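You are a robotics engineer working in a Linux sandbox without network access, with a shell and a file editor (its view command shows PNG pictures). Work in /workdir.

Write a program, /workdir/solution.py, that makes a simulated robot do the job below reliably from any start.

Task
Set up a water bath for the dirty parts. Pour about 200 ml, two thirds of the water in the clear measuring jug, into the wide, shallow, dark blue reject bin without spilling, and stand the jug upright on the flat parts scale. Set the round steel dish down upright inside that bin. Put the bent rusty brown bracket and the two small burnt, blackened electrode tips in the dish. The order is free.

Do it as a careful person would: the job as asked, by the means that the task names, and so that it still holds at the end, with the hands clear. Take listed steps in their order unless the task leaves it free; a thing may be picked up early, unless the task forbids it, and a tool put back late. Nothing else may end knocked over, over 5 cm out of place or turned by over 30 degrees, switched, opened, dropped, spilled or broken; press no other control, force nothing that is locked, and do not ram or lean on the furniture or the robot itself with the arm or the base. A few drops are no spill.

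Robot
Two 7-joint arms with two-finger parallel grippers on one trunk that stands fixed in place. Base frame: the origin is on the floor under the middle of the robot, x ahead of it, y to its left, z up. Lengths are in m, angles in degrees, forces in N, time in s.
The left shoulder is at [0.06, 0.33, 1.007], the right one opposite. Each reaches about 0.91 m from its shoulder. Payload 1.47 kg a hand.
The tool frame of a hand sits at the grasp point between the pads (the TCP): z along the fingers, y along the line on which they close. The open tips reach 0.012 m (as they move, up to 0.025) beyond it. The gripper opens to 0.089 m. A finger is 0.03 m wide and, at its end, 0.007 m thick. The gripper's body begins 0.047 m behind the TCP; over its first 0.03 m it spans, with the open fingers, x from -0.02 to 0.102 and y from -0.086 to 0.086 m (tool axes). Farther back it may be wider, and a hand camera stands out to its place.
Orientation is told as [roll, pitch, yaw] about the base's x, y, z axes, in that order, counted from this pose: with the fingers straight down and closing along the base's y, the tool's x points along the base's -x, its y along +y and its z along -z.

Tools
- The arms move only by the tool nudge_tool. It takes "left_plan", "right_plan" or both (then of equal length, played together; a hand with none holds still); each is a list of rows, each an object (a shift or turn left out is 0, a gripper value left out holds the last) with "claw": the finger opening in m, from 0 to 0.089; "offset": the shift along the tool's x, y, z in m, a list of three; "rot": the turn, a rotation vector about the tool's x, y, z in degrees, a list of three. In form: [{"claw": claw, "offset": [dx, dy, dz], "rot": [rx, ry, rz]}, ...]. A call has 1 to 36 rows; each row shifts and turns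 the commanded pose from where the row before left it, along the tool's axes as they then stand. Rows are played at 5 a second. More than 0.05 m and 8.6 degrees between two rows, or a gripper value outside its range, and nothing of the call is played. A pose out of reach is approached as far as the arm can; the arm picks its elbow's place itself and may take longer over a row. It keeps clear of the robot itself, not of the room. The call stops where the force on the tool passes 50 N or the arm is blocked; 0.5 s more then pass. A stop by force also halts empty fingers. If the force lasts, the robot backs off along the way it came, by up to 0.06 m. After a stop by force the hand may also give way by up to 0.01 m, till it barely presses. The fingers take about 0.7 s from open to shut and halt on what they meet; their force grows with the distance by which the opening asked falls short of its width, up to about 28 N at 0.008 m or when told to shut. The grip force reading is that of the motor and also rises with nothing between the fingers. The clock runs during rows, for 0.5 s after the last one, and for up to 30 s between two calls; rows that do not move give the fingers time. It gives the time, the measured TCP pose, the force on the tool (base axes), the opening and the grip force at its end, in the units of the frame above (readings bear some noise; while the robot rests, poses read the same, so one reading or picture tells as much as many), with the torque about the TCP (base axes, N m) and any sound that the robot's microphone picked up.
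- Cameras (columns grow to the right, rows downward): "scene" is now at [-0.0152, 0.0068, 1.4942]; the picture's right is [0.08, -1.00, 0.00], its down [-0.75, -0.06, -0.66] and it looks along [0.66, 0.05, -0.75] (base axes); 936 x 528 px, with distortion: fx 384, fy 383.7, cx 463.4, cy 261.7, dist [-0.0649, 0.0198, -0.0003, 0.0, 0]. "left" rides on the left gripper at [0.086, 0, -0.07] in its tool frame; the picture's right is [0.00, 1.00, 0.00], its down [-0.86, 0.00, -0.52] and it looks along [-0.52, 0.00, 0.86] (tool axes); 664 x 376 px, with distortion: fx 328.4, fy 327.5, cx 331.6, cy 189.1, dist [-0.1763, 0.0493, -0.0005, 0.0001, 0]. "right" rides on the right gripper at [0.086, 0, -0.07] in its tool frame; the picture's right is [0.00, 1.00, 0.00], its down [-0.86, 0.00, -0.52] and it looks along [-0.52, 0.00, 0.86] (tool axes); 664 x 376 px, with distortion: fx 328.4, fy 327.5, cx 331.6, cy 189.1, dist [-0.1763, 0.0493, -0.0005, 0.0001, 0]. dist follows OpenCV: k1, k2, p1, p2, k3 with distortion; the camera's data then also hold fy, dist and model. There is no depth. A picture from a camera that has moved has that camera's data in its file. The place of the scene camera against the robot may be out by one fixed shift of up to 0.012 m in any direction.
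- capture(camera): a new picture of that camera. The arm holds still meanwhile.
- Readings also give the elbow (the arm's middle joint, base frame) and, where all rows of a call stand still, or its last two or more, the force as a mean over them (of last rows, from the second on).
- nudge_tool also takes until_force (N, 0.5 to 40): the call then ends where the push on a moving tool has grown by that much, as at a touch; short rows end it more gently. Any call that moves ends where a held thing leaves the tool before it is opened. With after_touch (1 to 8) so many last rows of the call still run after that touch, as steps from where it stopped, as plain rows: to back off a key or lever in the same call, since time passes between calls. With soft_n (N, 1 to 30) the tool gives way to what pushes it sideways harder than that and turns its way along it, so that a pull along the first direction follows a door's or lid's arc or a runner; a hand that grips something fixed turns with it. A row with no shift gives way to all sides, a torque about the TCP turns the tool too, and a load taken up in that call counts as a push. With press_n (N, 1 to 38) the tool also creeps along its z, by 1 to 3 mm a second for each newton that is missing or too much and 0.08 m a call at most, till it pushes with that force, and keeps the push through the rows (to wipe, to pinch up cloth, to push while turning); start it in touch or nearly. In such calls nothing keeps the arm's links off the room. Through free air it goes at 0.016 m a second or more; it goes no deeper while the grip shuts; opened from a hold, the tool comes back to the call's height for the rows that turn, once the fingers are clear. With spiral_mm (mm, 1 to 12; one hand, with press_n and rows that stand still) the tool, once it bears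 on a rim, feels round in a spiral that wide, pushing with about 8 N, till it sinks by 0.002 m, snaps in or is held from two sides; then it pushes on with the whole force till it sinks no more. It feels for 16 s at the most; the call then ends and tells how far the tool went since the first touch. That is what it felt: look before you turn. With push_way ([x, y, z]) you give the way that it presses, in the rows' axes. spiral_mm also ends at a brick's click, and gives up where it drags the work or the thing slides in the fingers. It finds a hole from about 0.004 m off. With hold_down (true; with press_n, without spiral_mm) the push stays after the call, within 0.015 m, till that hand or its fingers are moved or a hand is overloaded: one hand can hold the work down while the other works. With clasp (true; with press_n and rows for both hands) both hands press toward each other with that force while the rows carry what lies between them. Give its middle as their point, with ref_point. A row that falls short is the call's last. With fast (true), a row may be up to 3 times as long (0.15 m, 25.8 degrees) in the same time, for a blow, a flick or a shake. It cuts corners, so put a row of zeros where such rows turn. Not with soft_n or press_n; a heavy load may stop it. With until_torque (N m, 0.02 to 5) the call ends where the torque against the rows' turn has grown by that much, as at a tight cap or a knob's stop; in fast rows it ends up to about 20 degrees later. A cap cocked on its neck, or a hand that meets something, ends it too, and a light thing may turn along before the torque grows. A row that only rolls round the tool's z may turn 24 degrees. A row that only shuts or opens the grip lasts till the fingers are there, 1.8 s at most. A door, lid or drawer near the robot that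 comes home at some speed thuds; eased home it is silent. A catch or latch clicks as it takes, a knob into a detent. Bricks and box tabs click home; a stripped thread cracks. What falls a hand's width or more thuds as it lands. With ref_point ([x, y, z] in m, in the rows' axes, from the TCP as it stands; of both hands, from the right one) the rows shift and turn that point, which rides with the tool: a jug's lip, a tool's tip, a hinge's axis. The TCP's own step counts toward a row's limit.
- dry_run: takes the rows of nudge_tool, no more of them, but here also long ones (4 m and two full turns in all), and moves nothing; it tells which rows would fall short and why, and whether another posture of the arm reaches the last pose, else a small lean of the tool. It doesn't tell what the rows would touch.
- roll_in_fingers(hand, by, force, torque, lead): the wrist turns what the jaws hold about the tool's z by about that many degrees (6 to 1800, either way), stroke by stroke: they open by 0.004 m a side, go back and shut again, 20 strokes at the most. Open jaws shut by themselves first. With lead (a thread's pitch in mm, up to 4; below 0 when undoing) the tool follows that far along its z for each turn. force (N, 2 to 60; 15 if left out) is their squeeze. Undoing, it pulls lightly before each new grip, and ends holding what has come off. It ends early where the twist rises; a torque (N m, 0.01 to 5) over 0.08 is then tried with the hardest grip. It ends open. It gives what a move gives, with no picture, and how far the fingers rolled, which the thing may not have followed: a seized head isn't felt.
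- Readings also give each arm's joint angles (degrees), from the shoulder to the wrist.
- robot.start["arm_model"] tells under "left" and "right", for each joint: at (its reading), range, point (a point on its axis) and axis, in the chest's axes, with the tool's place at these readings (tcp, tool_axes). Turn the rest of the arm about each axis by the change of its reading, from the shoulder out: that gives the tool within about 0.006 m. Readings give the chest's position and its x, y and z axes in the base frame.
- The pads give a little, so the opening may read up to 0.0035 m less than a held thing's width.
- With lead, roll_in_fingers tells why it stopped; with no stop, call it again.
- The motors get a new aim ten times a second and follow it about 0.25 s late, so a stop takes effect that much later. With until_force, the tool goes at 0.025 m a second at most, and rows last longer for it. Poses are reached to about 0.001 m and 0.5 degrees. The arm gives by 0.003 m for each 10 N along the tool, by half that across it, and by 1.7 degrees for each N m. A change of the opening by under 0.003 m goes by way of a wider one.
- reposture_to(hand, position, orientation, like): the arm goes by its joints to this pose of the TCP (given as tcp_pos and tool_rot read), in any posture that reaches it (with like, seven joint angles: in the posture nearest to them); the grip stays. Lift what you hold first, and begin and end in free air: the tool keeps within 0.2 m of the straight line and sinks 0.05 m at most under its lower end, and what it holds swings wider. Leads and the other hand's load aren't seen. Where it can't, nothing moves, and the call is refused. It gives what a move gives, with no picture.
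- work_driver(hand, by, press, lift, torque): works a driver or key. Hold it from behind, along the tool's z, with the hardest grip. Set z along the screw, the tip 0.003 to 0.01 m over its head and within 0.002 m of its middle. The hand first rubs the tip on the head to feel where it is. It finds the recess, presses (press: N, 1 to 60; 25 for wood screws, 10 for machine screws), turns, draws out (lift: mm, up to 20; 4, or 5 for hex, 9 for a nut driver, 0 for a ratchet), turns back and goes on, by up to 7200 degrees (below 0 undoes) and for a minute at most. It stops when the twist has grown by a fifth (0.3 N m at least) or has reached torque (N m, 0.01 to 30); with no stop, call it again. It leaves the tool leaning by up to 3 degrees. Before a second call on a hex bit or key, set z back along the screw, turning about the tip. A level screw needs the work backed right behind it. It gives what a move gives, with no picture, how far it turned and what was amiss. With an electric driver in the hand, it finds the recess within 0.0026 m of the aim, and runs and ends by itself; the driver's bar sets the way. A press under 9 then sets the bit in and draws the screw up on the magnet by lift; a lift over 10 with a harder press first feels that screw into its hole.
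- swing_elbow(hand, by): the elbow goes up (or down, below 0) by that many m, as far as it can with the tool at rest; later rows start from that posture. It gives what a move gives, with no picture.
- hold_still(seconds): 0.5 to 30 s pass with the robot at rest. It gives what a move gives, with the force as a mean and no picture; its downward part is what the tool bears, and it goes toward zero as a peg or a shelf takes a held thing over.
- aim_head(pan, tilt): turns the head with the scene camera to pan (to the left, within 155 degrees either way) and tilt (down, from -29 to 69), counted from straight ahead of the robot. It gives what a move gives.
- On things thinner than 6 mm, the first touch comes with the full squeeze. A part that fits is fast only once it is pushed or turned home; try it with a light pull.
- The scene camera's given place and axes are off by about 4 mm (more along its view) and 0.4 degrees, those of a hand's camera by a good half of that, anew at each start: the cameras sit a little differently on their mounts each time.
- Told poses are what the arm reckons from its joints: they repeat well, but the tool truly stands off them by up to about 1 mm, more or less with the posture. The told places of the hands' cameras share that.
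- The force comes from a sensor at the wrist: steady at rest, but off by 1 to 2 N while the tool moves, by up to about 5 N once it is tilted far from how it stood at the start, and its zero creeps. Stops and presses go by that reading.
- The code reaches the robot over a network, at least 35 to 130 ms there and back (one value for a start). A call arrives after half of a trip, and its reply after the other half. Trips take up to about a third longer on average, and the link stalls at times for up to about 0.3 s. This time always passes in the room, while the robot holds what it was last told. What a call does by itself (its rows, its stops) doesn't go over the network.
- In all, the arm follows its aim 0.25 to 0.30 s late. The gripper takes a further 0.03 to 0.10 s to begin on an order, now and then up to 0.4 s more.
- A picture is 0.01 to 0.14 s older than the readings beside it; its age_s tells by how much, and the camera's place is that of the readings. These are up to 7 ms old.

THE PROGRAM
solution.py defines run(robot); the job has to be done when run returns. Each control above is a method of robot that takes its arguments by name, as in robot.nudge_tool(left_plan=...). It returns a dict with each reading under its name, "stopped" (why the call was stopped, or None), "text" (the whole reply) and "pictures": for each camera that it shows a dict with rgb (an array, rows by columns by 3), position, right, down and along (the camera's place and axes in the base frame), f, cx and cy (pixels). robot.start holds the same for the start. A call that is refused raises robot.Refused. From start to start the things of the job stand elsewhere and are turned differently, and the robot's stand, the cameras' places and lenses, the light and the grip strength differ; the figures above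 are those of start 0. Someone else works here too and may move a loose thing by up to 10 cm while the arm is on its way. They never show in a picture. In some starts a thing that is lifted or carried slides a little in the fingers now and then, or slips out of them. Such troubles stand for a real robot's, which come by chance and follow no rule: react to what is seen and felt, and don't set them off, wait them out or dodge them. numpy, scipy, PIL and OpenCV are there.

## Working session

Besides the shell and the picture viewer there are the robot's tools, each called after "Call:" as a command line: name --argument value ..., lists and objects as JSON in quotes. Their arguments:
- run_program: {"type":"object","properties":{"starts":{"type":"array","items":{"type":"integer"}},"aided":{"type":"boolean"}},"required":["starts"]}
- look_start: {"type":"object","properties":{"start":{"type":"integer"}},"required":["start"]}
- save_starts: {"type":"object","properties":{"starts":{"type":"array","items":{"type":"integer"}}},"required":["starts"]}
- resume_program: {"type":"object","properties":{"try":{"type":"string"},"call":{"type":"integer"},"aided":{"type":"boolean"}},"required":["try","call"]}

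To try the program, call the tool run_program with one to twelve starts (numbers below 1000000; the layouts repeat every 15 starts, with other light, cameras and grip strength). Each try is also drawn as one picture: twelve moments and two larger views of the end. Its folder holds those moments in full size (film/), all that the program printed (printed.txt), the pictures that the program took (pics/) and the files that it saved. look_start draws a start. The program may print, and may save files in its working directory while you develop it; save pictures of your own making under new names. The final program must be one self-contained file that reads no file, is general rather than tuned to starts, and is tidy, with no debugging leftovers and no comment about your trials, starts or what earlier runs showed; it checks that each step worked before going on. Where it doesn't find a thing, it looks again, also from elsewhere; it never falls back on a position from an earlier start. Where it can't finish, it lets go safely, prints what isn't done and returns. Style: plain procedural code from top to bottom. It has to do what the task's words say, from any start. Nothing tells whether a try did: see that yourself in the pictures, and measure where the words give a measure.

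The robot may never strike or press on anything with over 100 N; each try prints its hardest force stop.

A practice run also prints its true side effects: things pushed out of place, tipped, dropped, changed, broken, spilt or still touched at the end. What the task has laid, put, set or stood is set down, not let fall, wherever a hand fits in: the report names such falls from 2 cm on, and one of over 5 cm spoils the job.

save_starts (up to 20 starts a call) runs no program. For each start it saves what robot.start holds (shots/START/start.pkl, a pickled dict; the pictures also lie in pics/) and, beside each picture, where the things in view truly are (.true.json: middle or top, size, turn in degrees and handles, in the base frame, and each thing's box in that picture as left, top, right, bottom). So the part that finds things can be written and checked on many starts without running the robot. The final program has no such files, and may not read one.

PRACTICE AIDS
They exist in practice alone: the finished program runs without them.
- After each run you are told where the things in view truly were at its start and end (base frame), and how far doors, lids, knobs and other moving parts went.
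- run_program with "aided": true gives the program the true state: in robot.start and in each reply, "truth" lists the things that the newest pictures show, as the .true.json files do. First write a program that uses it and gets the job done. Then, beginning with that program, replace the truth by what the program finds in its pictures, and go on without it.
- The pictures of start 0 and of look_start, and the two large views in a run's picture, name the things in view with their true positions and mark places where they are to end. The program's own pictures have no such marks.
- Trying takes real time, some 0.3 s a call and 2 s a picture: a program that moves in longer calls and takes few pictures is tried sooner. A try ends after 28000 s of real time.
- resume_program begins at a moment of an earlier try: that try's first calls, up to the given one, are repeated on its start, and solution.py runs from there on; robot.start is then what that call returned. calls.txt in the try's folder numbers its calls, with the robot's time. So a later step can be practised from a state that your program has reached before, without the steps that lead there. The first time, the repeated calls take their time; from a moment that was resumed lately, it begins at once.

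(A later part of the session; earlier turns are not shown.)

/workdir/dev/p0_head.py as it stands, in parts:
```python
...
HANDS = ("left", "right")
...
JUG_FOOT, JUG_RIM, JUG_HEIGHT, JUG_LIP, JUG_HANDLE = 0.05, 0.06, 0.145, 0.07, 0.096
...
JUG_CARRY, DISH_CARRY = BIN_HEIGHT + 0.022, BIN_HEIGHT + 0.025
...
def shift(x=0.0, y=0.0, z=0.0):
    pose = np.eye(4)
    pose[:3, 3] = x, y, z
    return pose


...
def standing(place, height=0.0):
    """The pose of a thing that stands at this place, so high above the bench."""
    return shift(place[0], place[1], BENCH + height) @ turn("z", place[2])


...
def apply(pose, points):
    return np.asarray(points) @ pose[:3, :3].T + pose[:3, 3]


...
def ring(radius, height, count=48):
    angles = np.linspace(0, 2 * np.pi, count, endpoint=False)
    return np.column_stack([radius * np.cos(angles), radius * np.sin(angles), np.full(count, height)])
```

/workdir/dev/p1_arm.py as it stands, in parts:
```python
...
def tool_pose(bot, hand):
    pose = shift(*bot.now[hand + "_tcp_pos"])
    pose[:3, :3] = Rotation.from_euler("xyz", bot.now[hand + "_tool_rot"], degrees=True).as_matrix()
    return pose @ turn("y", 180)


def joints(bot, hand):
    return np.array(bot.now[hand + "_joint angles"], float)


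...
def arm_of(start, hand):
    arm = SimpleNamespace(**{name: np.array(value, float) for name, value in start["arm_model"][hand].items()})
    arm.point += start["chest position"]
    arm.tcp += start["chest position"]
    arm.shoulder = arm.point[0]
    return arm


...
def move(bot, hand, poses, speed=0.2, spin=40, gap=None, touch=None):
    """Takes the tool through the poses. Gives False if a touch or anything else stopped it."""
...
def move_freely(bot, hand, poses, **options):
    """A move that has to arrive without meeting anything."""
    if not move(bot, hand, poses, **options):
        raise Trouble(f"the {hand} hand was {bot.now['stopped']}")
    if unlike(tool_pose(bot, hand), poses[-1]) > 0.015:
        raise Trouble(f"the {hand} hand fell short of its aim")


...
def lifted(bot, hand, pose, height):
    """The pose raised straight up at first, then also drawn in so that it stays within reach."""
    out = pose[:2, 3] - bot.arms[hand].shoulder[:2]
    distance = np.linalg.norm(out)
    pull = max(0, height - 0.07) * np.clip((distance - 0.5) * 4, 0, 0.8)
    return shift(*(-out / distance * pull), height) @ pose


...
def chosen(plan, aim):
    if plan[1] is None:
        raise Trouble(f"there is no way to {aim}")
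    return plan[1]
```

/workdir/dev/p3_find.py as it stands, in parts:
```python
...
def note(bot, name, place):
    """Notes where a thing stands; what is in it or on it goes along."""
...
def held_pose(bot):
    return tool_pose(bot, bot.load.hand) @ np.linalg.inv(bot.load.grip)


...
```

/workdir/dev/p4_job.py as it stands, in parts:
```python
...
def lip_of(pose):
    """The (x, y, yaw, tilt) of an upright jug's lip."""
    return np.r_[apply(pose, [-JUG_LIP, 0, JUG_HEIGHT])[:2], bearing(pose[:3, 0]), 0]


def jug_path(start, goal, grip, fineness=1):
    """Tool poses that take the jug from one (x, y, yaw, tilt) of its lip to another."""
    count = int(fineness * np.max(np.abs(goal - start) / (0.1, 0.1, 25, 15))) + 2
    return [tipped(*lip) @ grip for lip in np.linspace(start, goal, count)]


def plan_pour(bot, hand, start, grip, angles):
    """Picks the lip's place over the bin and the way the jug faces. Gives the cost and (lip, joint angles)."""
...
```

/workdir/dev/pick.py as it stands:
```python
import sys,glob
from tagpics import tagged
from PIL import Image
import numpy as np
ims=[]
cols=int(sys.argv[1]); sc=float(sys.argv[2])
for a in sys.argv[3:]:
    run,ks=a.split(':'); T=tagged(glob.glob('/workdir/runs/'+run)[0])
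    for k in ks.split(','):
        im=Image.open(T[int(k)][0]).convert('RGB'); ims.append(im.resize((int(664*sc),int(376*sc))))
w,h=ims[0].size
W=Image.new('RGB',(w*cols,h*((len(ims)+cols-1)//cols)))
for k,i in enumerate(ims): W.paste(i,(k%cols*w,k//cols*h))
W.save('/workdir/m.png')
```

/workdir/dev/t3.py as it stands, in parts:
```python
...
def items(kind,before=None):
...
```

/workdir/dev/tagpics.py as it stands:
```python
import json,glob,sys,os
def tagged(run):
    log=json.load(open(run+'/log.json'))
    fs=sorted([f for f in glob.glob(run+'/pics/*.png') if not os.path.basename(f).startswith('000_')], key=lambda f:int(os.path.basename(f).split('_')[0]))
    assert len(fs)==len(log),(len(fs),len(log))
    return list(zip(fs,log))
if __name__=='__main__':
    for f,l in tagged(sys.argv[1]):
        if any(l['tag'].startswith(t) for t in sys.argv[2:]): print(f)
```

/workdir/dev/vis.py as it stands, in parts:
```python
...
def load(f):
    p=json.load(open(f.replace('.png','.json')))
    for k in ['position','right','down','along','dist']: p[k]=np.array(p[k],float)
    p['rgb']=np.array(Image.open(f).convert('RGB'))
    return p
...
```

Call:
run_program --starts '[28,49,42,37,38,39,40,41]' --aided true

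```text
start 28: the program ran to its end; ended at 345 s after 201 calls; force stops 0; side effects: none; picture: runs/014_start28/film.png
truly, at the start (base frame, m): measuring jug middle [0.574, -0.364, 0.972], turned 170.0 degrees; blue reject bin middle [0.539, -0.072, 0.95], turned 0.0 degrees; parts scale pan top [0.542, -0.541, 0.918], turned 90.0 degrees; steel parts dish middle [0.618, 0.412, 0.921], turned 29.0 degrees; reject bin top [0.539, -0.072, 0.904], turned 0.0 degrees; bent rusty bracket middle [0.824, 0.083, 0.911], turned 88.0 degrees; burnt electrode tip middle [0.466, 0.564, 0.909], turned 32.0 degrees; burnt electrode tip middle [0.56, 0.58, 0.909], turned -22.0 degrees
truly, at the end (base frame, m): measuring jug middle [0.527, -0.537, 0.99], turned 152.0 degrees; blue reject bin middle [0.539, -0.072, 0.95], turned 0.0 degrees; parts scale pan top [0.542, -0.541, 0.918], turned 90.0 degrees; steel parts dish middle [0.545, -0.125, 0.925], turned 11.0 degrees; reject bin top [0.539, -0.072, 0.904], turned 0.0 degrees; bent rusty bracket middle [0.563, -0.135, 0.929], turned 52.0 degrees; burnt electrode tip middle [0.533, -0.094, 0.927], turned 13.0 degrees; burnt electrode tip middle [0.511, -0.117, 0.927], turned -53.0 degrees
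truly, parts that move: parts scale tare button slides from 0 (shut) to 2 (open) mm: -0 at the start, -0 to -0 on the way, -0 at the end
The water bath is set up.
clock 345.1 pictures 39 water 93

start 49: the program ran to its end; ended at 387 s after 227 calls; force stops 0; side effects: none; picture: runs/014_start49/film.png
truly, at the start (base frame, m): measuring jug middle [0.662, -0.104, 0.972], turned 15.0 degrees; blue reject bin middle [0.692, 0.218, 0.95], turned 89.0 degrees; parts scale pan top [0.692, -0.328, 0.918], turned 90.0 degrees; steel parts dish middle [0.613, 0.465, 0.921], turned 3.0 degrees; reject bin top [0.692, 0.218, 0.904], turned 89.0 degrees; bent rusty bracket middle [0.796, 0.459, 0.911], turned -153.0 degrees; burnt electrode tip middle [0.642, 0.581, 0.909], turned -107.0 degrees; burnt electrode tip middle [0.611, 0.762, 0.909], turned 160.0 degrees
truly, at the end (base frame, m): measuring jug middle [0.71, -0.335, 0.99], turned -9.0 degrees; blue reject bin middle [0.692, 0.218, 0.95], turned 89.0 degrees; parts scale pan top [0.692, -0.328, 0.918], turned 90.0 degrees; steel parts dish middle [0.719, 0.219, 0.925], turned 63.0 degrees; reject bin top [0.692, 0.218, 0.904], turned 89.0 degrees; bent rusty bracket middle [0.703, 0.212, 0.929], turned -73.0 degrees; burnt electrode tip middle [0.757, 0.208, 0.927], turned 28.0 degrees; burnt electrode tip middle [0.743, 0.247, 0.927], turned -155.0 degrees
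truly, parts that move: parts scale tare button slides from 0 (shut) to 2 (open) mm: -0 at the start, -0 to -0 on the way, -0 at the end
Trouble: the fingers got no hold of the bracket.
The water bath is set up.
clock 387.2 pictures 42 water 90

start 42: the program ran to its end; ended at 362 s after 204 calls; force stops 0; side effects: none; picture: runs/014_start42/film.png
truly, at the start (base frame, m): measuring jug middle [0.565, -0.055, 0.972], turned 2.0 degrees; blue reject bin middle [0.579, 0.231, 0.95], turned -176.0 degrees; parts scale pan top [0.642, -0.259, 0.918], turned 90.0 degrees; steel parts dish middle [0.63, 0.521, 0.921], turned 90.0 degrees; reject bin top [0.579, 0.231, 0.904], turned -176.0 degrees; bent rusty bracket middle [0.835, 0.328, 0.911], turned -95.0 degrees; burnt electrode tip middle [0.57, 0.697, 0.909], turned 150.0 degrees; burnt electrode tip middle [0.513, 0.542, 0.909], turned -65.0 degrees
truly, at the end (base frame, m): measuring jug middle [0.653, -0.262, 0.99], turned 4.0 degrees; blue reject bin middle [0.579, 0.231, 0.95], turned -176.0 degrees; parts scale pan top [0.642, -0.259, 0.918], turned 90.0 degrees; steel parts dish middle [0.58, 0.206, 0.925], turned 20.0 degrees; reject bin top [0.579, 0.231, 0.904], turned -176.0 degrees; bent rusty bracket middle [0.577, 0.218, 0.929], turned -164.0 degrees; burnt electrode tip middle [0.572, 0.174, 0.927], turned 35.0 degrees; burnt electrode tip middle [0.608, 0.183, 0.927], turned -165.0 degrees
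truly, parts that move: parts scale tare button slides from 0 (shut) to 2 (open) mm: -0 at the start, -0 to -0 on the way, -0 at the end
The water bath is set up.
clock 362.2 pictures 39 water 89

start 37: the program ran to its end; ended at 469 s after 274 calls; force stops 0; side effects: none; picture: runs/014_start37/film.png
truly, at the start (base frame, m): measuring jug middle [0.517, -0.33, 0.972], turned -164.0 degrees; blue reject bin middle [0.512, 0.05, 0.95], turned 180.0 degrees; parts scale pan top [0.592, -0.544, 0.918], turned 90.0 degrees; steel parts dish middle [0.739, 0.242, 0.921], turned -123.0 degrees; reject bin top [0.512, 0.05, 0.904], turned 180.0 degrees; bent rusty bracket middle [0.819, 0.434, 0.911], turned 68.0 degrees; burnt electrode tip middle [0.462, 0.566, 0.909], turned 140.0 degrees; burnt electrode tip middle [0.689, 0.56, 0.909], turned 55.0 degrees
truly, at the end (base frame, m): measuring jug middle [0.592, -0.555, 0.99], turned -75.0 degrees; blue reject bin middle [0.512, 0.05, 0.95], turned 180.0 degrees; parts scale pan top [0.592, -0.544, 0.918], turned 90.0 degrees; steel parts dish middle [0.52, 0.071, 0.925], turned -120.0 degrees; reject bin top [0.512, 0.05, 0.904], turned 180.0 degrees; bent rusty bracket middle [0.512, 0.076, 0.929], turned 67.0 degrees; burnt electrode tip middle [0.557, 0.08, 0.927], turned 95.0 degrees; burnt electrode tip middle [0.549, 0.043, 0.927], turned -18.0 degrees
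truly, parts that move: parts scale tare button slides from 0 (shut) to 2 (open) mm: -0 at the start, -0 to -0 on the way, -0 at the end
Trouble: the fingers got no hold of the bracket.
The water bath is set up.
clock 469.3 pictures 53 water 90

start 38: the program ran to its end; ended at 406 s after 228 calls; force stops 0; side effects: none; picture: runs/014_start38/film.png
truly, at the start (base frame, m): measuring jug middle [0.597, -0.309, 0.972], turned 31.0 degrees; blue reject bin middle [0.539, -0.022, 0.95], turned 180.0 degrees; parts scale pan top [0.556, -0.53, 0.918], turned 90.0 degrees; steel parts dish middle [0.414, 0.253, 0.921], turned -109.0 degrees; reject bin top [0.539, -0.022, 0.904], turned 180.0 degrees; bent rusty bracket middle [0.685, 0.325, 0.911], turned 10.0 degrees; burnt electrode tip middle [0.495, 0.455, 0.909], turned 146.0 degrees; burnt electrode tip middle [0.73, 0.498, 0.909], turned 95.0 degrees
truly, at the end (base frame, m): measuring jug middle [0.573, -0.525, 0.99], turned 12.0 degrees; blue reject bin middle [0.539, -0.022, 0.95], turned 180.0 degrees; parts scale pan top [0.556, -0.53, 0.918], turned 90.0 degrees; steel parts dish middle [0.542, 0.002, 0.925], turned 137.0 degrees; reject bin top [0.539, -0.022, 0.904], turned 180.0 degrees; bent rusty bracket middle [0.531, 0.01, 0.929], turned -106.0 degrees; burnt electrode tip middle [0.565, -0.019, 0.927], turned 103.0 degrees; burnt electrode tip middle [0.572, 0.019, 0.927], turned 113.0 degrees
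truly, parts that move: parts scale tare button slides from 0 (shut) to 2 (open) mm: -0 at the start, -0 to -0 on the way, -0 at the end
Trouble: the left hand was stopped in row 11 (left hand): the held thing left the tool; the commanded pose is now the measured one.
The water bath is set up.
clock 406.1 pictures 44 water 95

start 39: the program ran to its end; ended at 1110 s after 704 calls; force stops 0; side effects: reject bin was pushed out of place; picture: runs/014_start39/film.png
truly, at the start (base frame, m): measuring jug middle [0.534, -0.11, 0.972], turned 152.0 degrees; blue reject bin middle [0.616, 0.174, 0.95], turned -110.0 degrees; parts scale pan top [0.592, -0.304, 0.918], turned 90.0 degrees; steel parts dish middle [0.588, 0.489, 0.921], turned 8.0 degrees; reject bin top [0.616, 0.174, 0.904], turned -110.0 degrees; bent rusty bracket middle [0.9, 0.336, 0.911], turned -32.0 degrees; burnt electrode tip middle [0.464, 0.527, 0.909], turned -145.0 degrees; burnt electrode tip middle [0.485, 0.731, 0.909], turned 93.0 degrees
truly, at the end (base frame, m): measuring jug middle [0.558, -0.12, 0.972], turned 127.0 degrees; blue reject bin middle [0.681, 0.331, 0.95], turned -118.0 degrees; parts scale pan top [0.592, -0.304, 0.918], turned 90.0 degrees; steel parts dish middle [0.706, 0.312, 0.925], turned -15.0 degrees; reject bin top [0.681, 0.331, 0.904], turned -118.0 degrees; burnt electrode tip middle [0.701, 0.34, 0.927], turned -158.0 degrees; burnt electrode tip middle [0.705, 0.294, 0.927], turned 67.0 degrees
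truly, parts that move: parts scale tare button slides from 0 (shut) to 2 (open) mm: -0 at the start, -0 to -0 on the way, -0 at the end
Trouble: the bin is out of sight.
Trouble: there is no way to take the jug.
Trouble: there is no way to take the jug.
Trouble: there is no way to take the jug.
Trouble: there is no way to take the jug.
Trouble: there is no way to take the bracket.
Trouble: there is no way to take the bracket.
Trouble: there is no way to take the bracket.
Trouble: there is no way to take the bracket.
Trouble: there is no way to take the bracket.
Trouble: there is no way to take the jug.
Trouble: there is no way to take the jug.
Trouble: there is no way to take the jug.
Trouble: there is no way to take the jug.
Trouble: there is no way to take the jug.
Trouble: the bracket is nowhere to be seen.
Not done: pour the water and stand the jug on the scale; put the bracket in the dish.
clock 1110.1 pictures 152 water 300

start 40: the program ran to its end; ended at 362 s after 203 calls; force stops 0; side effects: none; picture: runs/014_start40/film.png
truly, at the start (base frame, m): measuring jug middle [0.591, -0.395, 0.972], turned 151.0 degrees; blue reject bin middle [0.513, -0.141, 0.95], turned 105.0 degrees; parts scale pan top [0.542, -0.635, 0.918], turned 90.0 degrees; steel parts dish middle [0.526, 0.12, 0.921], turned -90.0 degrees; reject bin top [0.513, -0.141, 0.904], turned 105.0 degrees; bent rusty bracket middle [0.783, 0.158, 0.911], turned -27.0 degrees; burnt electrode tip middle [0.532, 0.457, 0.909], turned -69.0 degrees; burnt electrode tip middle [0.61, 0.322, 0.909], turned 44.0 degrees
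truly, at the end (base frame, m): measuring jug middle [0.531, -0.623, 0.99], turned 126.0 degrees; blue reject bin middle [0.513, -0.141, 0.95], turned 105.0 degrees; parts scale pan top [0.542, -0.635, 0.918], turned 90.0 degrees; steel parts dish middle [0.562, -0.132, 0.925], turned -95.0 degrees; reject bin top [0.513, -0.141, 0.904], turned 105.0 degrees; bent rusty bracket middle [0.582, -0.126, 0.929], turned -61.0 degrees; burnt electrode tip middle [0.548, -0.162, 0.927], turned -45.0 degrees; burnt electrode tip middle [0.529, -0.131, 0.927], turned 37.0 degrees
truly, parts that move: parts scale tare button slides from 0 (shut) to 2 (open) mm: -0 at the start, -0 to -0 on the way, -0 at the end
Trouble: the left hand was stopped in row 17 (left hand): the held thing left the tool; the commanded pose is now the measured one.
The water bath is set up.
clock 361.7 pictures 39 water 108

start 41: the program ran to its end; ended at 349 s after 208 calls; force stops 0; side effects: none; picture: runs/014_start41/film.png
truly, at the start (base frame, m): measuring jug middle [0.694, -0.334, 0.972], turned -79.0 degrees; blue reject bin middle [0.708, 0.007, 0.95], turned -91.0 degrees; parts scale pan top [0.624, -0.53, 0.918], turned 90.0 degrees; steel parts dish middle [0.641, 0.207, 0.921], turned -89.0 degrees; reject bin top [0.708, 0.007, 0.904], turned -91.0 degrees; bent rusty bracket middle [0.757, 0.326, 0.911], turned 91.0 degrees; burnt electrode tip middle [0.579, 0.564, 0.909], turned -159.0 degrees; burnt electrode tip middle [0.812, 0.322, 0.909], turned -169.0 degrees
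truly, at the end (base frame, m): measuring jug middle [0.633, -0.54, 0.99], turned -38.0 degrees; blue reject bin middle [0.708, 0.007, 0.95], turned -91.0 degrees; parts scale pan top [0.624, -0.53, 0.918], turned 90.0 degrees; steel parts dish middle [0.732, 0.004, 0.925], turned -64.0 degrees; reject bin top [0.708, 0.007, 0.904], turned -91.0 degrees; bent rusty bracket middle [0.748, 0.009, 0.929], turned 111.0 degrees; burnt electrode tip middle [0.697, 0.011, 0.927], turned -168.0 degrees; burnt electrode tip middle [0.706, -0.028, 0.927], turned -146.0 degrees
truly, parts that move: parts scale tare button slides from 0 (shut) to 2 (open) mm: -0 at the start, -0 to -0 on the way, -0 at the end
The water bath is set up.
clock 348.5 pictures 40 water 88
```

```bash
cd /workdir; sed -n 1,100p runs/014_start39/trace.txt | cut -c1-200; grep -v "^Trouble" runs/014_start39/printed.txt | head
```

```text
  10.7 look #0 scene look_around<survey
  12.5 look #1 scene look_around<survey
  14.2 look #2 scene look_around<survey
  14.2    survey bin [  0.622   0.174 -18.75 ] 12.2s
  14.2    survey scale [ 0.612 -0.307  0.75 ] 12.2s
  14.2    survey jug [ 0.556 -0.118  0.   ] 12.2s
  14.2    survey dish [0.593 0.485 0.   ] 12.2s
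  14.2    survey bracket [  0.909   0.34  158.75 ] 12.2s
  14.2    survey first tip [0.467 0.525 0.   ] 12.2s
  14.2    survey second tip [0.49  0.727 0.   ] 12.2s
  14.2 == survey () True
  29.7 look #3 right view_from<close_in
  29.7    refind scale True [ 0.607 -0.303  0.   ] on bench err 3mm yaw 0 | 0.64@0 0.37@0 0.16@70 0.15@42 0.1s
  35.4 look #4 right view_from<close_in
  35.4    refind bin True [  0.615   0.174 -19.5  ] on bench err 1mm yaw 0 | 0.91@0 0.91@1 0.64@52 0.62@27 0.1s
  38.6 look #5 right view_from<close_in
  38.6    refind jug True [ 0.546 -0.117  0.   ] on bench err 2mm yaw -152 | 0.71@0 0.18@14 0.12@26 0.11@31 0.0s
  44.9 look #6 right view_from<find_handle
  44.9    refind jug True [ 0.547 -0.117  0.   ] on bench err 1mm yaw -152 | 0.56@0 0.17@13 0.14@22 0.13@48 0.0s
  44.9    refind jug True [ 0.546 -0.117  0.   ] on bench err 2mm yaw -152 | 0.62@0 0.62@0 0.62@0 0.62@0 0.1s
  53.0 look #7 right view_from<find_handle
  53.0    refind jug True [ 0.547 -0.115  0.   ] on bench err 2mm yaw -152 | 0.63@0 0.19@12 0.17@31 0.15@32 0.0s
  53.0    refind jug True [ 0.547 -0.117  0.   ] on bench err 2mm yaw -152 | 0.61@0 0.61@0 0.61@0 0.61@0 0.1s
  53.0    handle [  0.547  -0.117 152.   ] err 2mm yaw 0
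  53.0    plan take the jug: cost 0.40
  65.1    move  off [ 0.001 -0.    -0.   ] tcp [ 0.521 -0.167  1.084] z [-0.19  0.18 -0.97] gap 0.0356 F [0.1, -0.5, 0.6] q [12, 9, 1, 86, 12, 93, -139]
  65.1 look #8 right grasp<outer
  65.1    refind jug True [  0.551  -0.116 152.   ] on bench err 4mm yaw 0 | 0.58@0 0.58@0 0.58@0 0.58@0 0.0s
  66.9 look #9 right grasp<outer
  66.9    refind jug True [  0.551  -0.116 152.   ] on bench err 4mm yaw 0 | 0.57@0 0.57@0 0.57@0 0.57@0 0.0s
  70.5    move  off [-0.  0. -0.] tcp [ 0.524 -0.166  1.019] z [-0.2   0.18 -0.96] gap 0.0356 F [0.4, -0.5, 0.7] q [12, 10, 2, 96, 12, 84, -142]
  71.7    shut 0.0063
  71.7    GRASPED jug tcp [ 0.524 -0.166  1.019] z [-0.21  0.17 -0.96] gap 0.0063 F [-0.1, -0.4, 1.0] q [12, 10, 2, 95, 12, 84, -141]
  75.0    plan pour into the bin: cost 0.28
  81.7 look #10 scene bin_has_moved<outer
  81.7    refind bin False [  0.615   0.174 -19.5  ] on bench err 181mm yaw 12 | 0.27@127 0.21@151 0.18@123 0.07@91 0.1s
  81.7 look #11 right bin_has_moved<outer
  81.7    refind bin False [  0.615   0.174 -19.5  ] on bench err 181mm yaw 12 | 0.42@146 0.20@133 0.17@104 0.16@82 0.1s
  81.7 !! TROUBLE Trouble('the bin is out of sight')
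  92.4    move the force on the tool changed by as much as w off [ 0.002 -0.     0.051] tcp [ 0.527 -0.166  1.062] z [-0.19  0.19 -0.96] gap 0.0063 F [1.3, 0.3, 0.7] q [11, 10, 2, 90, 13, 89, -141]
 102.4 look #12 right view_from<close_in
 102.4    refind scale True [ 0.608 -0.304  0.   ] on bench err 2mm yaw 0 | 0.61@0 0.37@1 0.23@129 0.16@85 0.1s
 108.0 look #13 right view_from<close_in
 108.0    refind bin False [  0.615   0.174 -19.5  ] on bench err 181mm yaw 12 | 0.34@147 0.29@158 0.17@78 0.17@132 0.1s
 110.8 look #14 right view_from<close_in
 110.8    refind bin False [  0.615   0.174 -19.5  ] on bench err 181mm yaw 12 | 0.34@165 0.32@147 0.13@79 0.07@73 0.1s
 121.5 look #15 left view_from<close_in
 121.5    refind bin True [  0.685   0.343 148.5  ] on bench err 2mm yaw -0 | 0.75@0 0.57@42 0.53@27 0.50@10 0.1s
 124.4 look #16 left view_from<close_in
 124.4    refind jug True [  0.57   -0.131 152.233] on bench err 3mm yaw 25 | 0.60@0 0.28@8 0.18@15 0.17@29 0.0s
 130.5 look #17 left view_from<find_handle
 130.5    refind jug True [  0.57   -0.13  152.233] on bench err 3mm yaw 25 | 0.60@0 0.19@15 0.12@78 0.12@41 0.0s
 130.5    refind jug True [  0.57   -0.13  152.233] on bench err 3mm yaw 25 | 0.59@0 0.59@0 0.59@0 0.59@0 0.1s
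 138.5 look #18 left view_from<find_handle
 138.5    refind jug True [  0.569  -0.135 152.233] on bench err 3mm yaw 25 | 0.49@0 0.18@26 0.15@23 0.14@32 0.0s
 138.5    refind jug True [  0.57   -0.131 152.233] on bench err 3mm yaw 25 | 0.52@0 0.52@0 0.52@0 0.52@0 0.1s
 138.5    handle [  0.57   -0.131 128.   ] err 3mm yaw 1
 138.5 !! TROUBLE Trouble('there is no way to take the jug')
 146.1 look #19 left view_from<close_in
 146.1    refind scale True [ 0.61  -0.303  0.   ] on bench err 1mm yaw 0 | 0.62@0 0.32@1 0.27@49 0.24@88 0.1s
 151.8 look #20 left view_from<close_in
 151.8    refind bin True [  0.687   0.345 149.25 ] on bench err 4mm yaw 0 | 0.75@0 0.53@25 0.52@59 0.50@6 0.1s
 156.3 look #21 left view_from<close_in
 156.3    refind jug True [  0.57   -0.131 128.   ] on bench err 3mm yaw 1 | 0.63@0 0.21@18 0.18@21 0.12@137 0.0s
 163.2 look #22 left view_from<find_handle
 163.2    refind jug True [  0.57  -0.13 128.  ] on bench err 3mm yaw 1 | 0.60@0 0.21@23 0.17@14 0.11@77 0.0s
 163.2    refind jug True [  0.57   -0.131 128.   ] on bench err 3mm yaw 1 | 0.61@0 0.61@0 0.61@0 0.61@0 0.1s
 171.2 look #23 left view_from<find_handle
 171.2    refind jug True [  0.569  -0.135 128.   ] on bench err 3mm yaw 1 | 0.51@0 0.20@23 0.14@22 0.13@27 0.0s
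 171.2    refind jug True [  0.57   -0.131 128.   ] on bench err 3mm yaw 1 | 0.53@0 0.53@0 0.53@0 0.53@0 0.1s
 171.2    handle [  0.57   -0.131 128.   ] err 3mm yaw 1
 171.2 !! TROUBLE Trouble('there is no way to take the jug')
 179.3 look #24 left view_from<close_in
 179.3    refind scale True [ 0.609 -0.303 -0.75 ] on bench err 2mm yaw -1 | 0.62@0 0.33@2 0.23@88 0.14@46 0.1s
 185.2 look #25 left view_from<close_in
 185.2    refind bin True [  0.682   0.347 149.25 ] on bench err 7mm yaw 0 | 0.74@0 0.56@39 0.53@32 0.52@15 0.1s
 189.7 look #26 left view_from<close_in
 189.7    refind jug True [  0.57   -0.131 128.   ] on bench err 3mm yaw 1 | 0.65@0 0.22@18 0.19@21 0.14@23 0.0s
 195.8 look #27 left view_from<find_handle
 195.8    refind jug True [  0.571  -0.13  128.   ] on bench err 4mm yaw 1 | 0.61@0 0.18@16 0.16@15 0.11@43 0.0s
 195.8    refind jug True [  0.57  -0.13 128.  ] on bench err 3mm yaw 1 | 0.61@0 0.61@0 0.61@0 0.61@0 0.1s
 203.7 look #28 left view_from<find_handle
 203.7    refind jug True [  0.569  -0.135 128.   ] on bench err 2mm yaw 1 | 0.53@0 0.16@31 0.14@27 0.14@27 0.0s
 203.7    refind jug True [  0.57   -0.132 128.   ] on bench err 2mm yaw 1 | 0.53@0 0.53@0 0.53@0 0.53@0 0.1s
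 203.7    handle [  0.57   -0.132 128.   ] err 2mm yaw 1
 203.7 !! TROUBLE Trouble('there is no way to take the jug')
 211.2 look #29 left view_from<close_in
 211.2    refind scale True [ 0.61  -0.302 -0.75 ] on bench err 2mm yaw -1 | 0.60@0 0.31@2 0.22@121 0.14@45 0.1s
 216.9 look #30 left view_from<close_in
 216.9    refind bin True [  0.687   0.344 149.625] on bench err 4mm yaw 1 | 0.75@0 0.57@38 0.52@53 0.47@13 0.1s
 220.0 look #31 left view_from<close_in
 220.0    refind jug True [  0.57   -0.132 128.   ] on bench err 2mm yaw 1 | 0.65@0 0.19@18 0.16@25 0.14@26 0.0s
 226.2 look #32 left view_from<find_handle
 226.2    refind jug True [  0.57  -0.13 128.  ] on bench err 4mm yaw 1 | 0.59@0 0.17@22 0.15@15 0.12@53 0.0s
 226.2    refind jug True [  0.57   -0.131 128.   ] on bench err 3mm yaw 1 | 0.60@0 0.60@0 0.60@0 0.60@0 0.1s
 234.2 look #33 left view_from<find_handle
 234.2    refind jug True [  0.568  -0.135 128.   ] on bench err 2mm yaw 1 | 0.54@0 0.21@31 0.16@27 0.14@28 0.0s
 234.2    refind jug True [  0.569  -0.131 128.   ] on bench err 2mm yaw 1 | 0.53@0 0.53@0 0.53@0 0.53@0 0.1s
 234.2    handle [  0.569  -0.131 132.   ] err 2mm yaw 5
 234.2 !! TROUBLE Trouble('there is no way to take the jug')
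Not done: pour the water and stand the jug on the scale; put the bracket in the dish.
clock 1110.1 pictures 152 water 300
```

View /workdir/runs/014_start39/film.png

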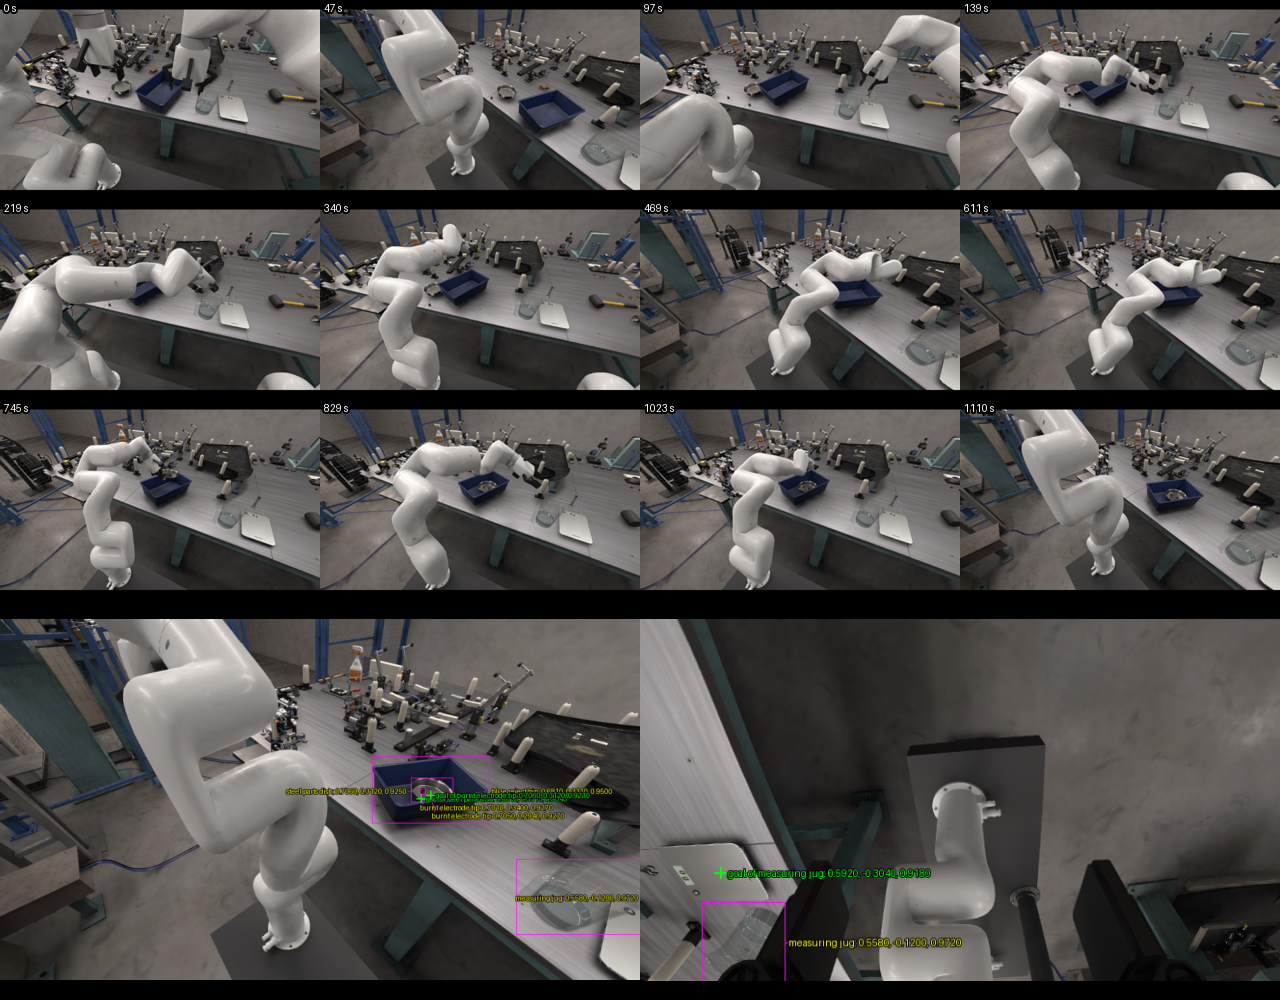

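```bash
cd /workdir/dev; python - <<'EOF'
import json
L=json.load(open('/workdir/runs/014_start39/log.json'))
for k in (8,9,10,11,12):
    print(k,L[k]['now']['clock'],L[k]['now']['right_tcp_pos'],L[k]['now']['right_tool_rot'],L[k]['now']['right_finger_gap'],L[k]['now']['right_ft_force'],L[k]['now']['right_wrist_torque'],L[k]['now']['right_grip_force'])
    for t in L[k]['truth']:
        if t['name'] in('measuring jug','blue reject bin'): print('   ',{a:b for a,b in t.items() if a not in('box',)})
EOF
sed -n 40,60p /workdir/runs/014_start39/calls.txt | cut -c1-260; python pick.py 2 1.0 '014_start39:9,10,11,16'
```

```text
8 65.1 [0.5208, -0.1669, 1.0837] [4.2, 14.6, -27.3] 0.0356 [0.1, -0.5, 0.6] [0.07, 0.0, -0.01] 0.1
    {'name': 'measuring jug', 'centre': [0.534, -0.11, 0.972], 'size': [0.173, 0.12, 0.145], 'yaw': 152.0, 'tilt': 0, 'foot_top_z': [0.9, 1.045], 'handles': [[0.463, -0.072, 0.98]]}
    {'name': 'blue reject bin', 'centre': [0.616, 0.174, 0.95], 'size': [0.21, 0.33, 0.1], 'yaw': -110.0, 'tilt': 0, 'foot_top_z': [0.9, 1.0]}
9 66.9 [0.5208, -0.167, 1.0837] [4.2, 14.6, -27.3] 0.0356 [0.2, -0.6, 0.3] [0.1, 0.02, -0.01] 0.1
    {'name': 'measuring jug', 'centre': [0.534, -0.11, 0.972], 'size': [0.173, 0.12, 0.145], 'yaw': 152.0, 'tilt': 0, 'foot_top_z': [0.9, 1.045], 'handles': [[0.463, -0.072, 0.98]]}
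    {'name': 'blue reject bin', 'centre': [0.616, 0.174, 0.95], 'size': [0.21, 0.33, 0.1], 'yaw': -110.0, 'tilt': 0, 'foot_top_z': [0.9, 1.0]}
10 81.7 [0.5217, 0.2651, 1.1493] [5.3, 55.7, -85.9] 0.0073 [0.3, -3.3, 1.2] [-0.32, 0.01, -0.01] 24.3
    {'name': 'measuring jug', 'centre': [0.585, 0.3, 1.08], 'size': [0.173, 0.12, 0.145], 'yaw': 80.0, 'tilt': 12, 'foot_top_z': [0.989, 1.171], 'handles': [[0.598, 0.376, 1.104]]}
    {'name': 'blue reject bin', 'centre': [0.685, 0.341, 0.95], 'size': [0.21, 0.33, 0.1], 'yaw': -121.0, 'tilt': 0, 'foot_top_z': [0.9, 1.0]}
11 81.7 [0.5217, 0.2651, 1.1493] [5.3, 55.7, -85.9] 0.0073 [0.3, -3.3, 1.2] [-0.32, 0.01, -0.01] 24.3
    {'name': 'measuring jug', 'centre': [0.585, 0.3, 1.08], 'size': [0.173, 0.12, 0.145], 'yaw': 80.0, 'tilt': 12, 'foot_top_z': [0.989, 1.171], 'handles': [[0.598, 0.376, 1.104]]}
    {'name': 'blue reject bin', 'centre': [0.685, 0.341, 0.95], 'size': [0.21, 0.33, 0.1], 'yaw': -121.0, 'tilt': 0, 'foot_top_z': [0.9, 1.0]}
12 102.4 [0.531, -0.3061, 1.1355] [-0.1, 40.9, -177.4] 0.0888 [-0.6, 0.7, -0.5] [-0.06, -0.12, -0.06] 0.2
    {'name': 'measuring jug', 'centre': [0.558, -0.12, 0.972], 'size': [0.173, 0.12, 0.145], 'yaw': 127.0, 'tilt': 0, 'foot_top_z': [0.9, 1.045], 'handles': [[0.51, -0.056, 0.98]]}
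    {'name': 'blue reject bin', 'centre': [0.685, 0.341, 0.95], 'size': [0.21, 0.33, 0.1], 'yaw': -121.0, 'tilt': 0, 'foot_top_z': [0.9, 1.0]}
40 71.7 s nudge_tool
41 72.8 s nudge_tool
42 75.0 s nudge_tool
43 80.2 s nudge_tool
44 81.7 s aim_head
45 81.8 s capture
46 82.1 s capture
47 83.9 s hold_still
48 91.4 s nudge_tool
49 92.4 s nudge_tool
50 94.0 s nudge_tool
51 96.0 s nudge_tool
52 97.4 s nudge_tool
53 100.9 s reposture_to
54 102.4 s nudge_tool
55 102.5 s capture
56 104.0 s nudge_tool
57 106.4 s reposture_to
58 108.0 s nudge_tool
59 108.0 s capture
60 110.0 s reposture_to
```

View /workdir/m.png

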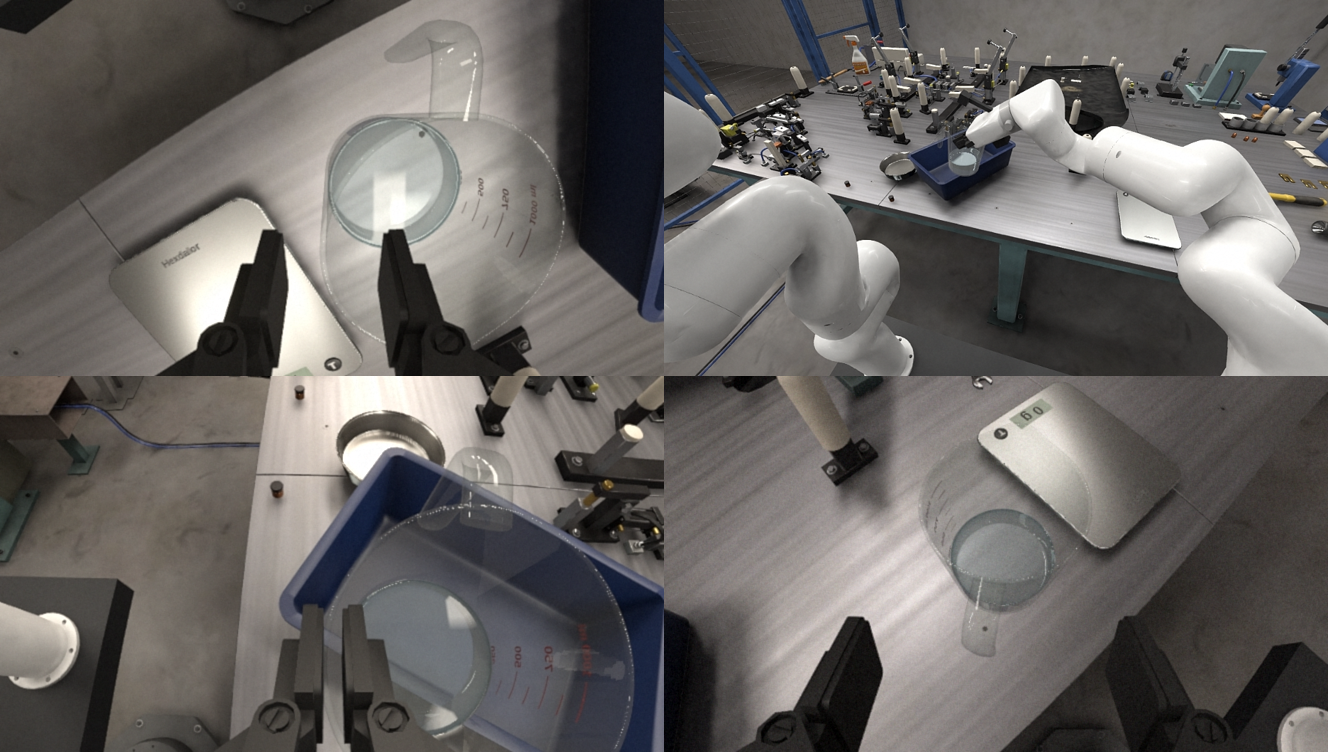

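```bash
cd /workdir/dev; cat p0_head.py p1_arm.py p2_see.py p3_find.py p4_job.py > ../solution.py; cat >> ../solution.py <<'EOF'

import pickle
def run(robot):
    st = pickle.load(open('/workdir/shots/9/start.pkl', 'rb'))
    bot = SimpleNamespace(robot=robot, now=robot.start, arms={hand: arm_of(st, hand) for hand in HANDS}, things={}, misses=[], load=None)
    note(bot, "bin", np.array([0.615, 0.174, -19.5])); note(bot, "scale", np.array([0.607, -0.303, 0])); note(bot, "jug", np.array([0.551, -0.116, 152.]))
    hand = "right"; start = tool_pose(bot, hand)
    grip = np.linalg.inv(standing(bot.things["jug"].place)) @ start
    bot.load = SimpleNamespace(name="jug", hand=hand, grip=grip, trail=[start])
    def show():
        r = bot.now; T = {t['name']: t for t in r.get('truth') or []}; j = T.get('measuring jug'); b = T.get('blue reject bin')
        H = held_pose(bot); low = apply(H, ring(JUG_FOOT, 0))[:, 2].min()
        print(r['clock'], r['right_tcp_pos'], 'gap', r['right_finger_gap'], r['right_grip_force'], 'F', r['right_ft_force'], r['right_wrist_torque'], 'model tilt', round(np.degrees(np.arccos(min(1, H[2, 2])))), round(low, 3), 'true', j and (j['tilt'], j['foot_top_z'][0]), b and b['centre'][:2])
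    move_freely(bot, hand, [shift(z=0.015) @ start], speed=0.03); show()
    move_freely(bot, hand, [shift(z=0.07) @ start, lifted(bot, hand, start, JUG_CARRY)], speed=0.08); show()
    bot.now = robot.aim_head(pan=10, tilt=42); bot.now = {**bot.now, **robot.capture(camera="scene")}; show()
    a = lip_of(held_pose(bot)); lip, _ = chosen(plan_pour(bot, hand, a, grip, joints(bot, hand)), "pour")
    print(a, lip)
    for pose in jug_path(a, lip, grip, 3)[1:]:
        move(bot, hand, [pose], speed=0.12, spin=30); show()
EOF
```

```text
(no output)
```

Call:
resume_program --try "014_start39" --call 40 --aided true

```text
start 39: the program ran to its end; ended at 88 s after 15 calls; force stops 0; side effects: reject bin was pushed out of place; jug is still touched; picture: runs/015_start39/film.png
truly, at the start (base frame, m): measuring jug middle [0.534, -0.11, 0.972], turned 152.0 degrees; blue reject bin middle [0.616, 0.174, 0.95], turned -110.0 degrees; parts scale pan top [0.592, -0.304, 0.918], turned 90.0 degrees; steel parts dish middle [0.588, 0.489, 0.921], turned 8.0 degrees; reject bin top [0.616, 0.174, 0.904], turned -110.0 degrees; bent rusty bracket middle [0.9, 0.336, 0.911], turned -32.0 degrees; burnt electrode tip middle [0.464, 0.527, 0.909], turned -145.0 degrees; burnt electrode tip middle [0.485, 0.731, 0.909], turned 93.0 degrees
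truly, at the end (base frame, m): measuring jug middle [0.618, 0.281, 1.079], turned 78.0 degrees; blue reject bin middle [0.677, 0.338, 0.95], turned -109.0 degrees; parts scale pan top [0.592, -0.304, 0.918], turned 90.0 degrees; steel parts dish middle [0.599, 0.549, 0.921], turned 0.0 degrees; reject bin top [0.677, 0.338, 0.904], turned -109.0 degrees; bent rusty bracket middle [0.9, 0.336, 0.911], turned -32.0 degrees; burnt electrode tip middle [0.464, 0.527, 0.909], turned -145.0 degrees; burnt electrode tip middle [0.485, 0.731, 0.909], turned 93.0 degrees
truly, parts that move: parts scale tare button slides from 0 (shut) to 2 (open) mm: -0 at the start, -0 to -0 on the way, -0 at the end
73.5 [0.5241, -0.1663, 1.0336] gap 0.0063 24.8 F [0.1, -0.8, -4.4] [-0.07, 0.07, -0.03] model tilt 0 0.915 true (0, 0.914) [0.616, 0.174]
75.7 [0.5241, -0.166, 1.1407] gap 0.0069 25.1 F [0.1, -0.1, -4.6] [-0.14, 0.12, 0.0] model tilt 0 1.022 true (7, 0.968) [0.616, 0.174]
77.3 [0.5242, -0.1665, 1.1407] gap 0.0069 25.1 F [0.4, -0.1, -4.0] [-0.18, 0.12, 0.02] model tilt 0 1.022 true (7, 0.968) [0.616, 0.174]
[ 6.13145045e-01 -1.49228669e-01  1.52073776e+02  0.00000000e+00] [ 0.61456576  0.18599214 92.07377616 40.        ]
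78.4 [0.5218, -0.1262, 1.1444] gap 0.0069 25.2 F [0.4, -0.4, -3.8] [-0.17, 0.1, 0.0] model tilt 4 1.023 true (8, 0.974) [0.616, 0.174]
79.3 [0.521, -0.0865, 1.146] gap 0.0069 25.2 F [0.9, -0.7, -3.4] [-0.13, 0.09, -0.03] model tilt 7 1.021 true (9, 0.971) [0.616, 0.174]
80.3 [0.5202, -0.0471, 1.148] gap 0.0069 25.1 F [0.4, -1.2, -3.1] [-0.14, 0.06, -0.03] model tilt 11 1.022 true (11, 0.971) [0.616, 0.174]
81.3 [0.522, -0.007, 1.1507] gap 0.0069 24.6 F [0.3, -2.0, -2.7] [-0.24, 0.02, -0.04] model tilt 15 1.023 true (15, 0.969) [0.616, 0.181]
82.3 [0.524, 0.0314, 1.1494] gap 0.0069 24.9 F [0.2, -2.1, -3.0] [-0.21, 0.07, -0.04] model tilt 18 1.021 true (18, 0.965) [0.624, 0.214]
83.3 [0.5274, 0.0715, 1.1519] gap 0.0073 24.9 F [-0.2, -2.2, -2.4] [-0.34, 0.09, 0.0] model tilt 22 1.023 true (21, 0.965) [0.64, 0.25]
84.3 [0.5318, 0.1087, 1.1519] gap 0.0073 24.5 F [-0.1, -4.0, -0.4] [-0.31, 0.1, -0.04] model tilt 25 1.022 true (17, 0.97) [0.657, 0.283]
85.3 [0.5364, 0.1471, 1.1501] gap 0.0073 24.6 F [-0.9, -4.8, 0.0] [-0.52, 0.11, -0.1] model tilt 29 1.022 true (20, 0.967) [0.669, 0.324]
86.2 [0.5428, 0.1838, 1.1498] gap 0.0063 25.3 F [-0.6, -3.2, 0.3] [-0.37, 0.09, -0.08] model tilt 33 1.023 true (18, 0.98) [0.677, 0.338]
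87.2 [0.5481, 0.2203, 1.1499] gap 0.0069 25.0 F [-1.7, -4.1, 4.2] [-0.28, -0.12, -0.11] model tilt 36 1.025 true (15, 0.989) [0.677, 0.338]
88.2 [0.5566, 0.2506, 1.1491] gap 0.0076 24.9 F [-0.6, -6.5, 9.4] [-0.72, -0.03, -0.11] model tilt 40 1.025 true (9, 0.994) [0.677, 0.338]
```

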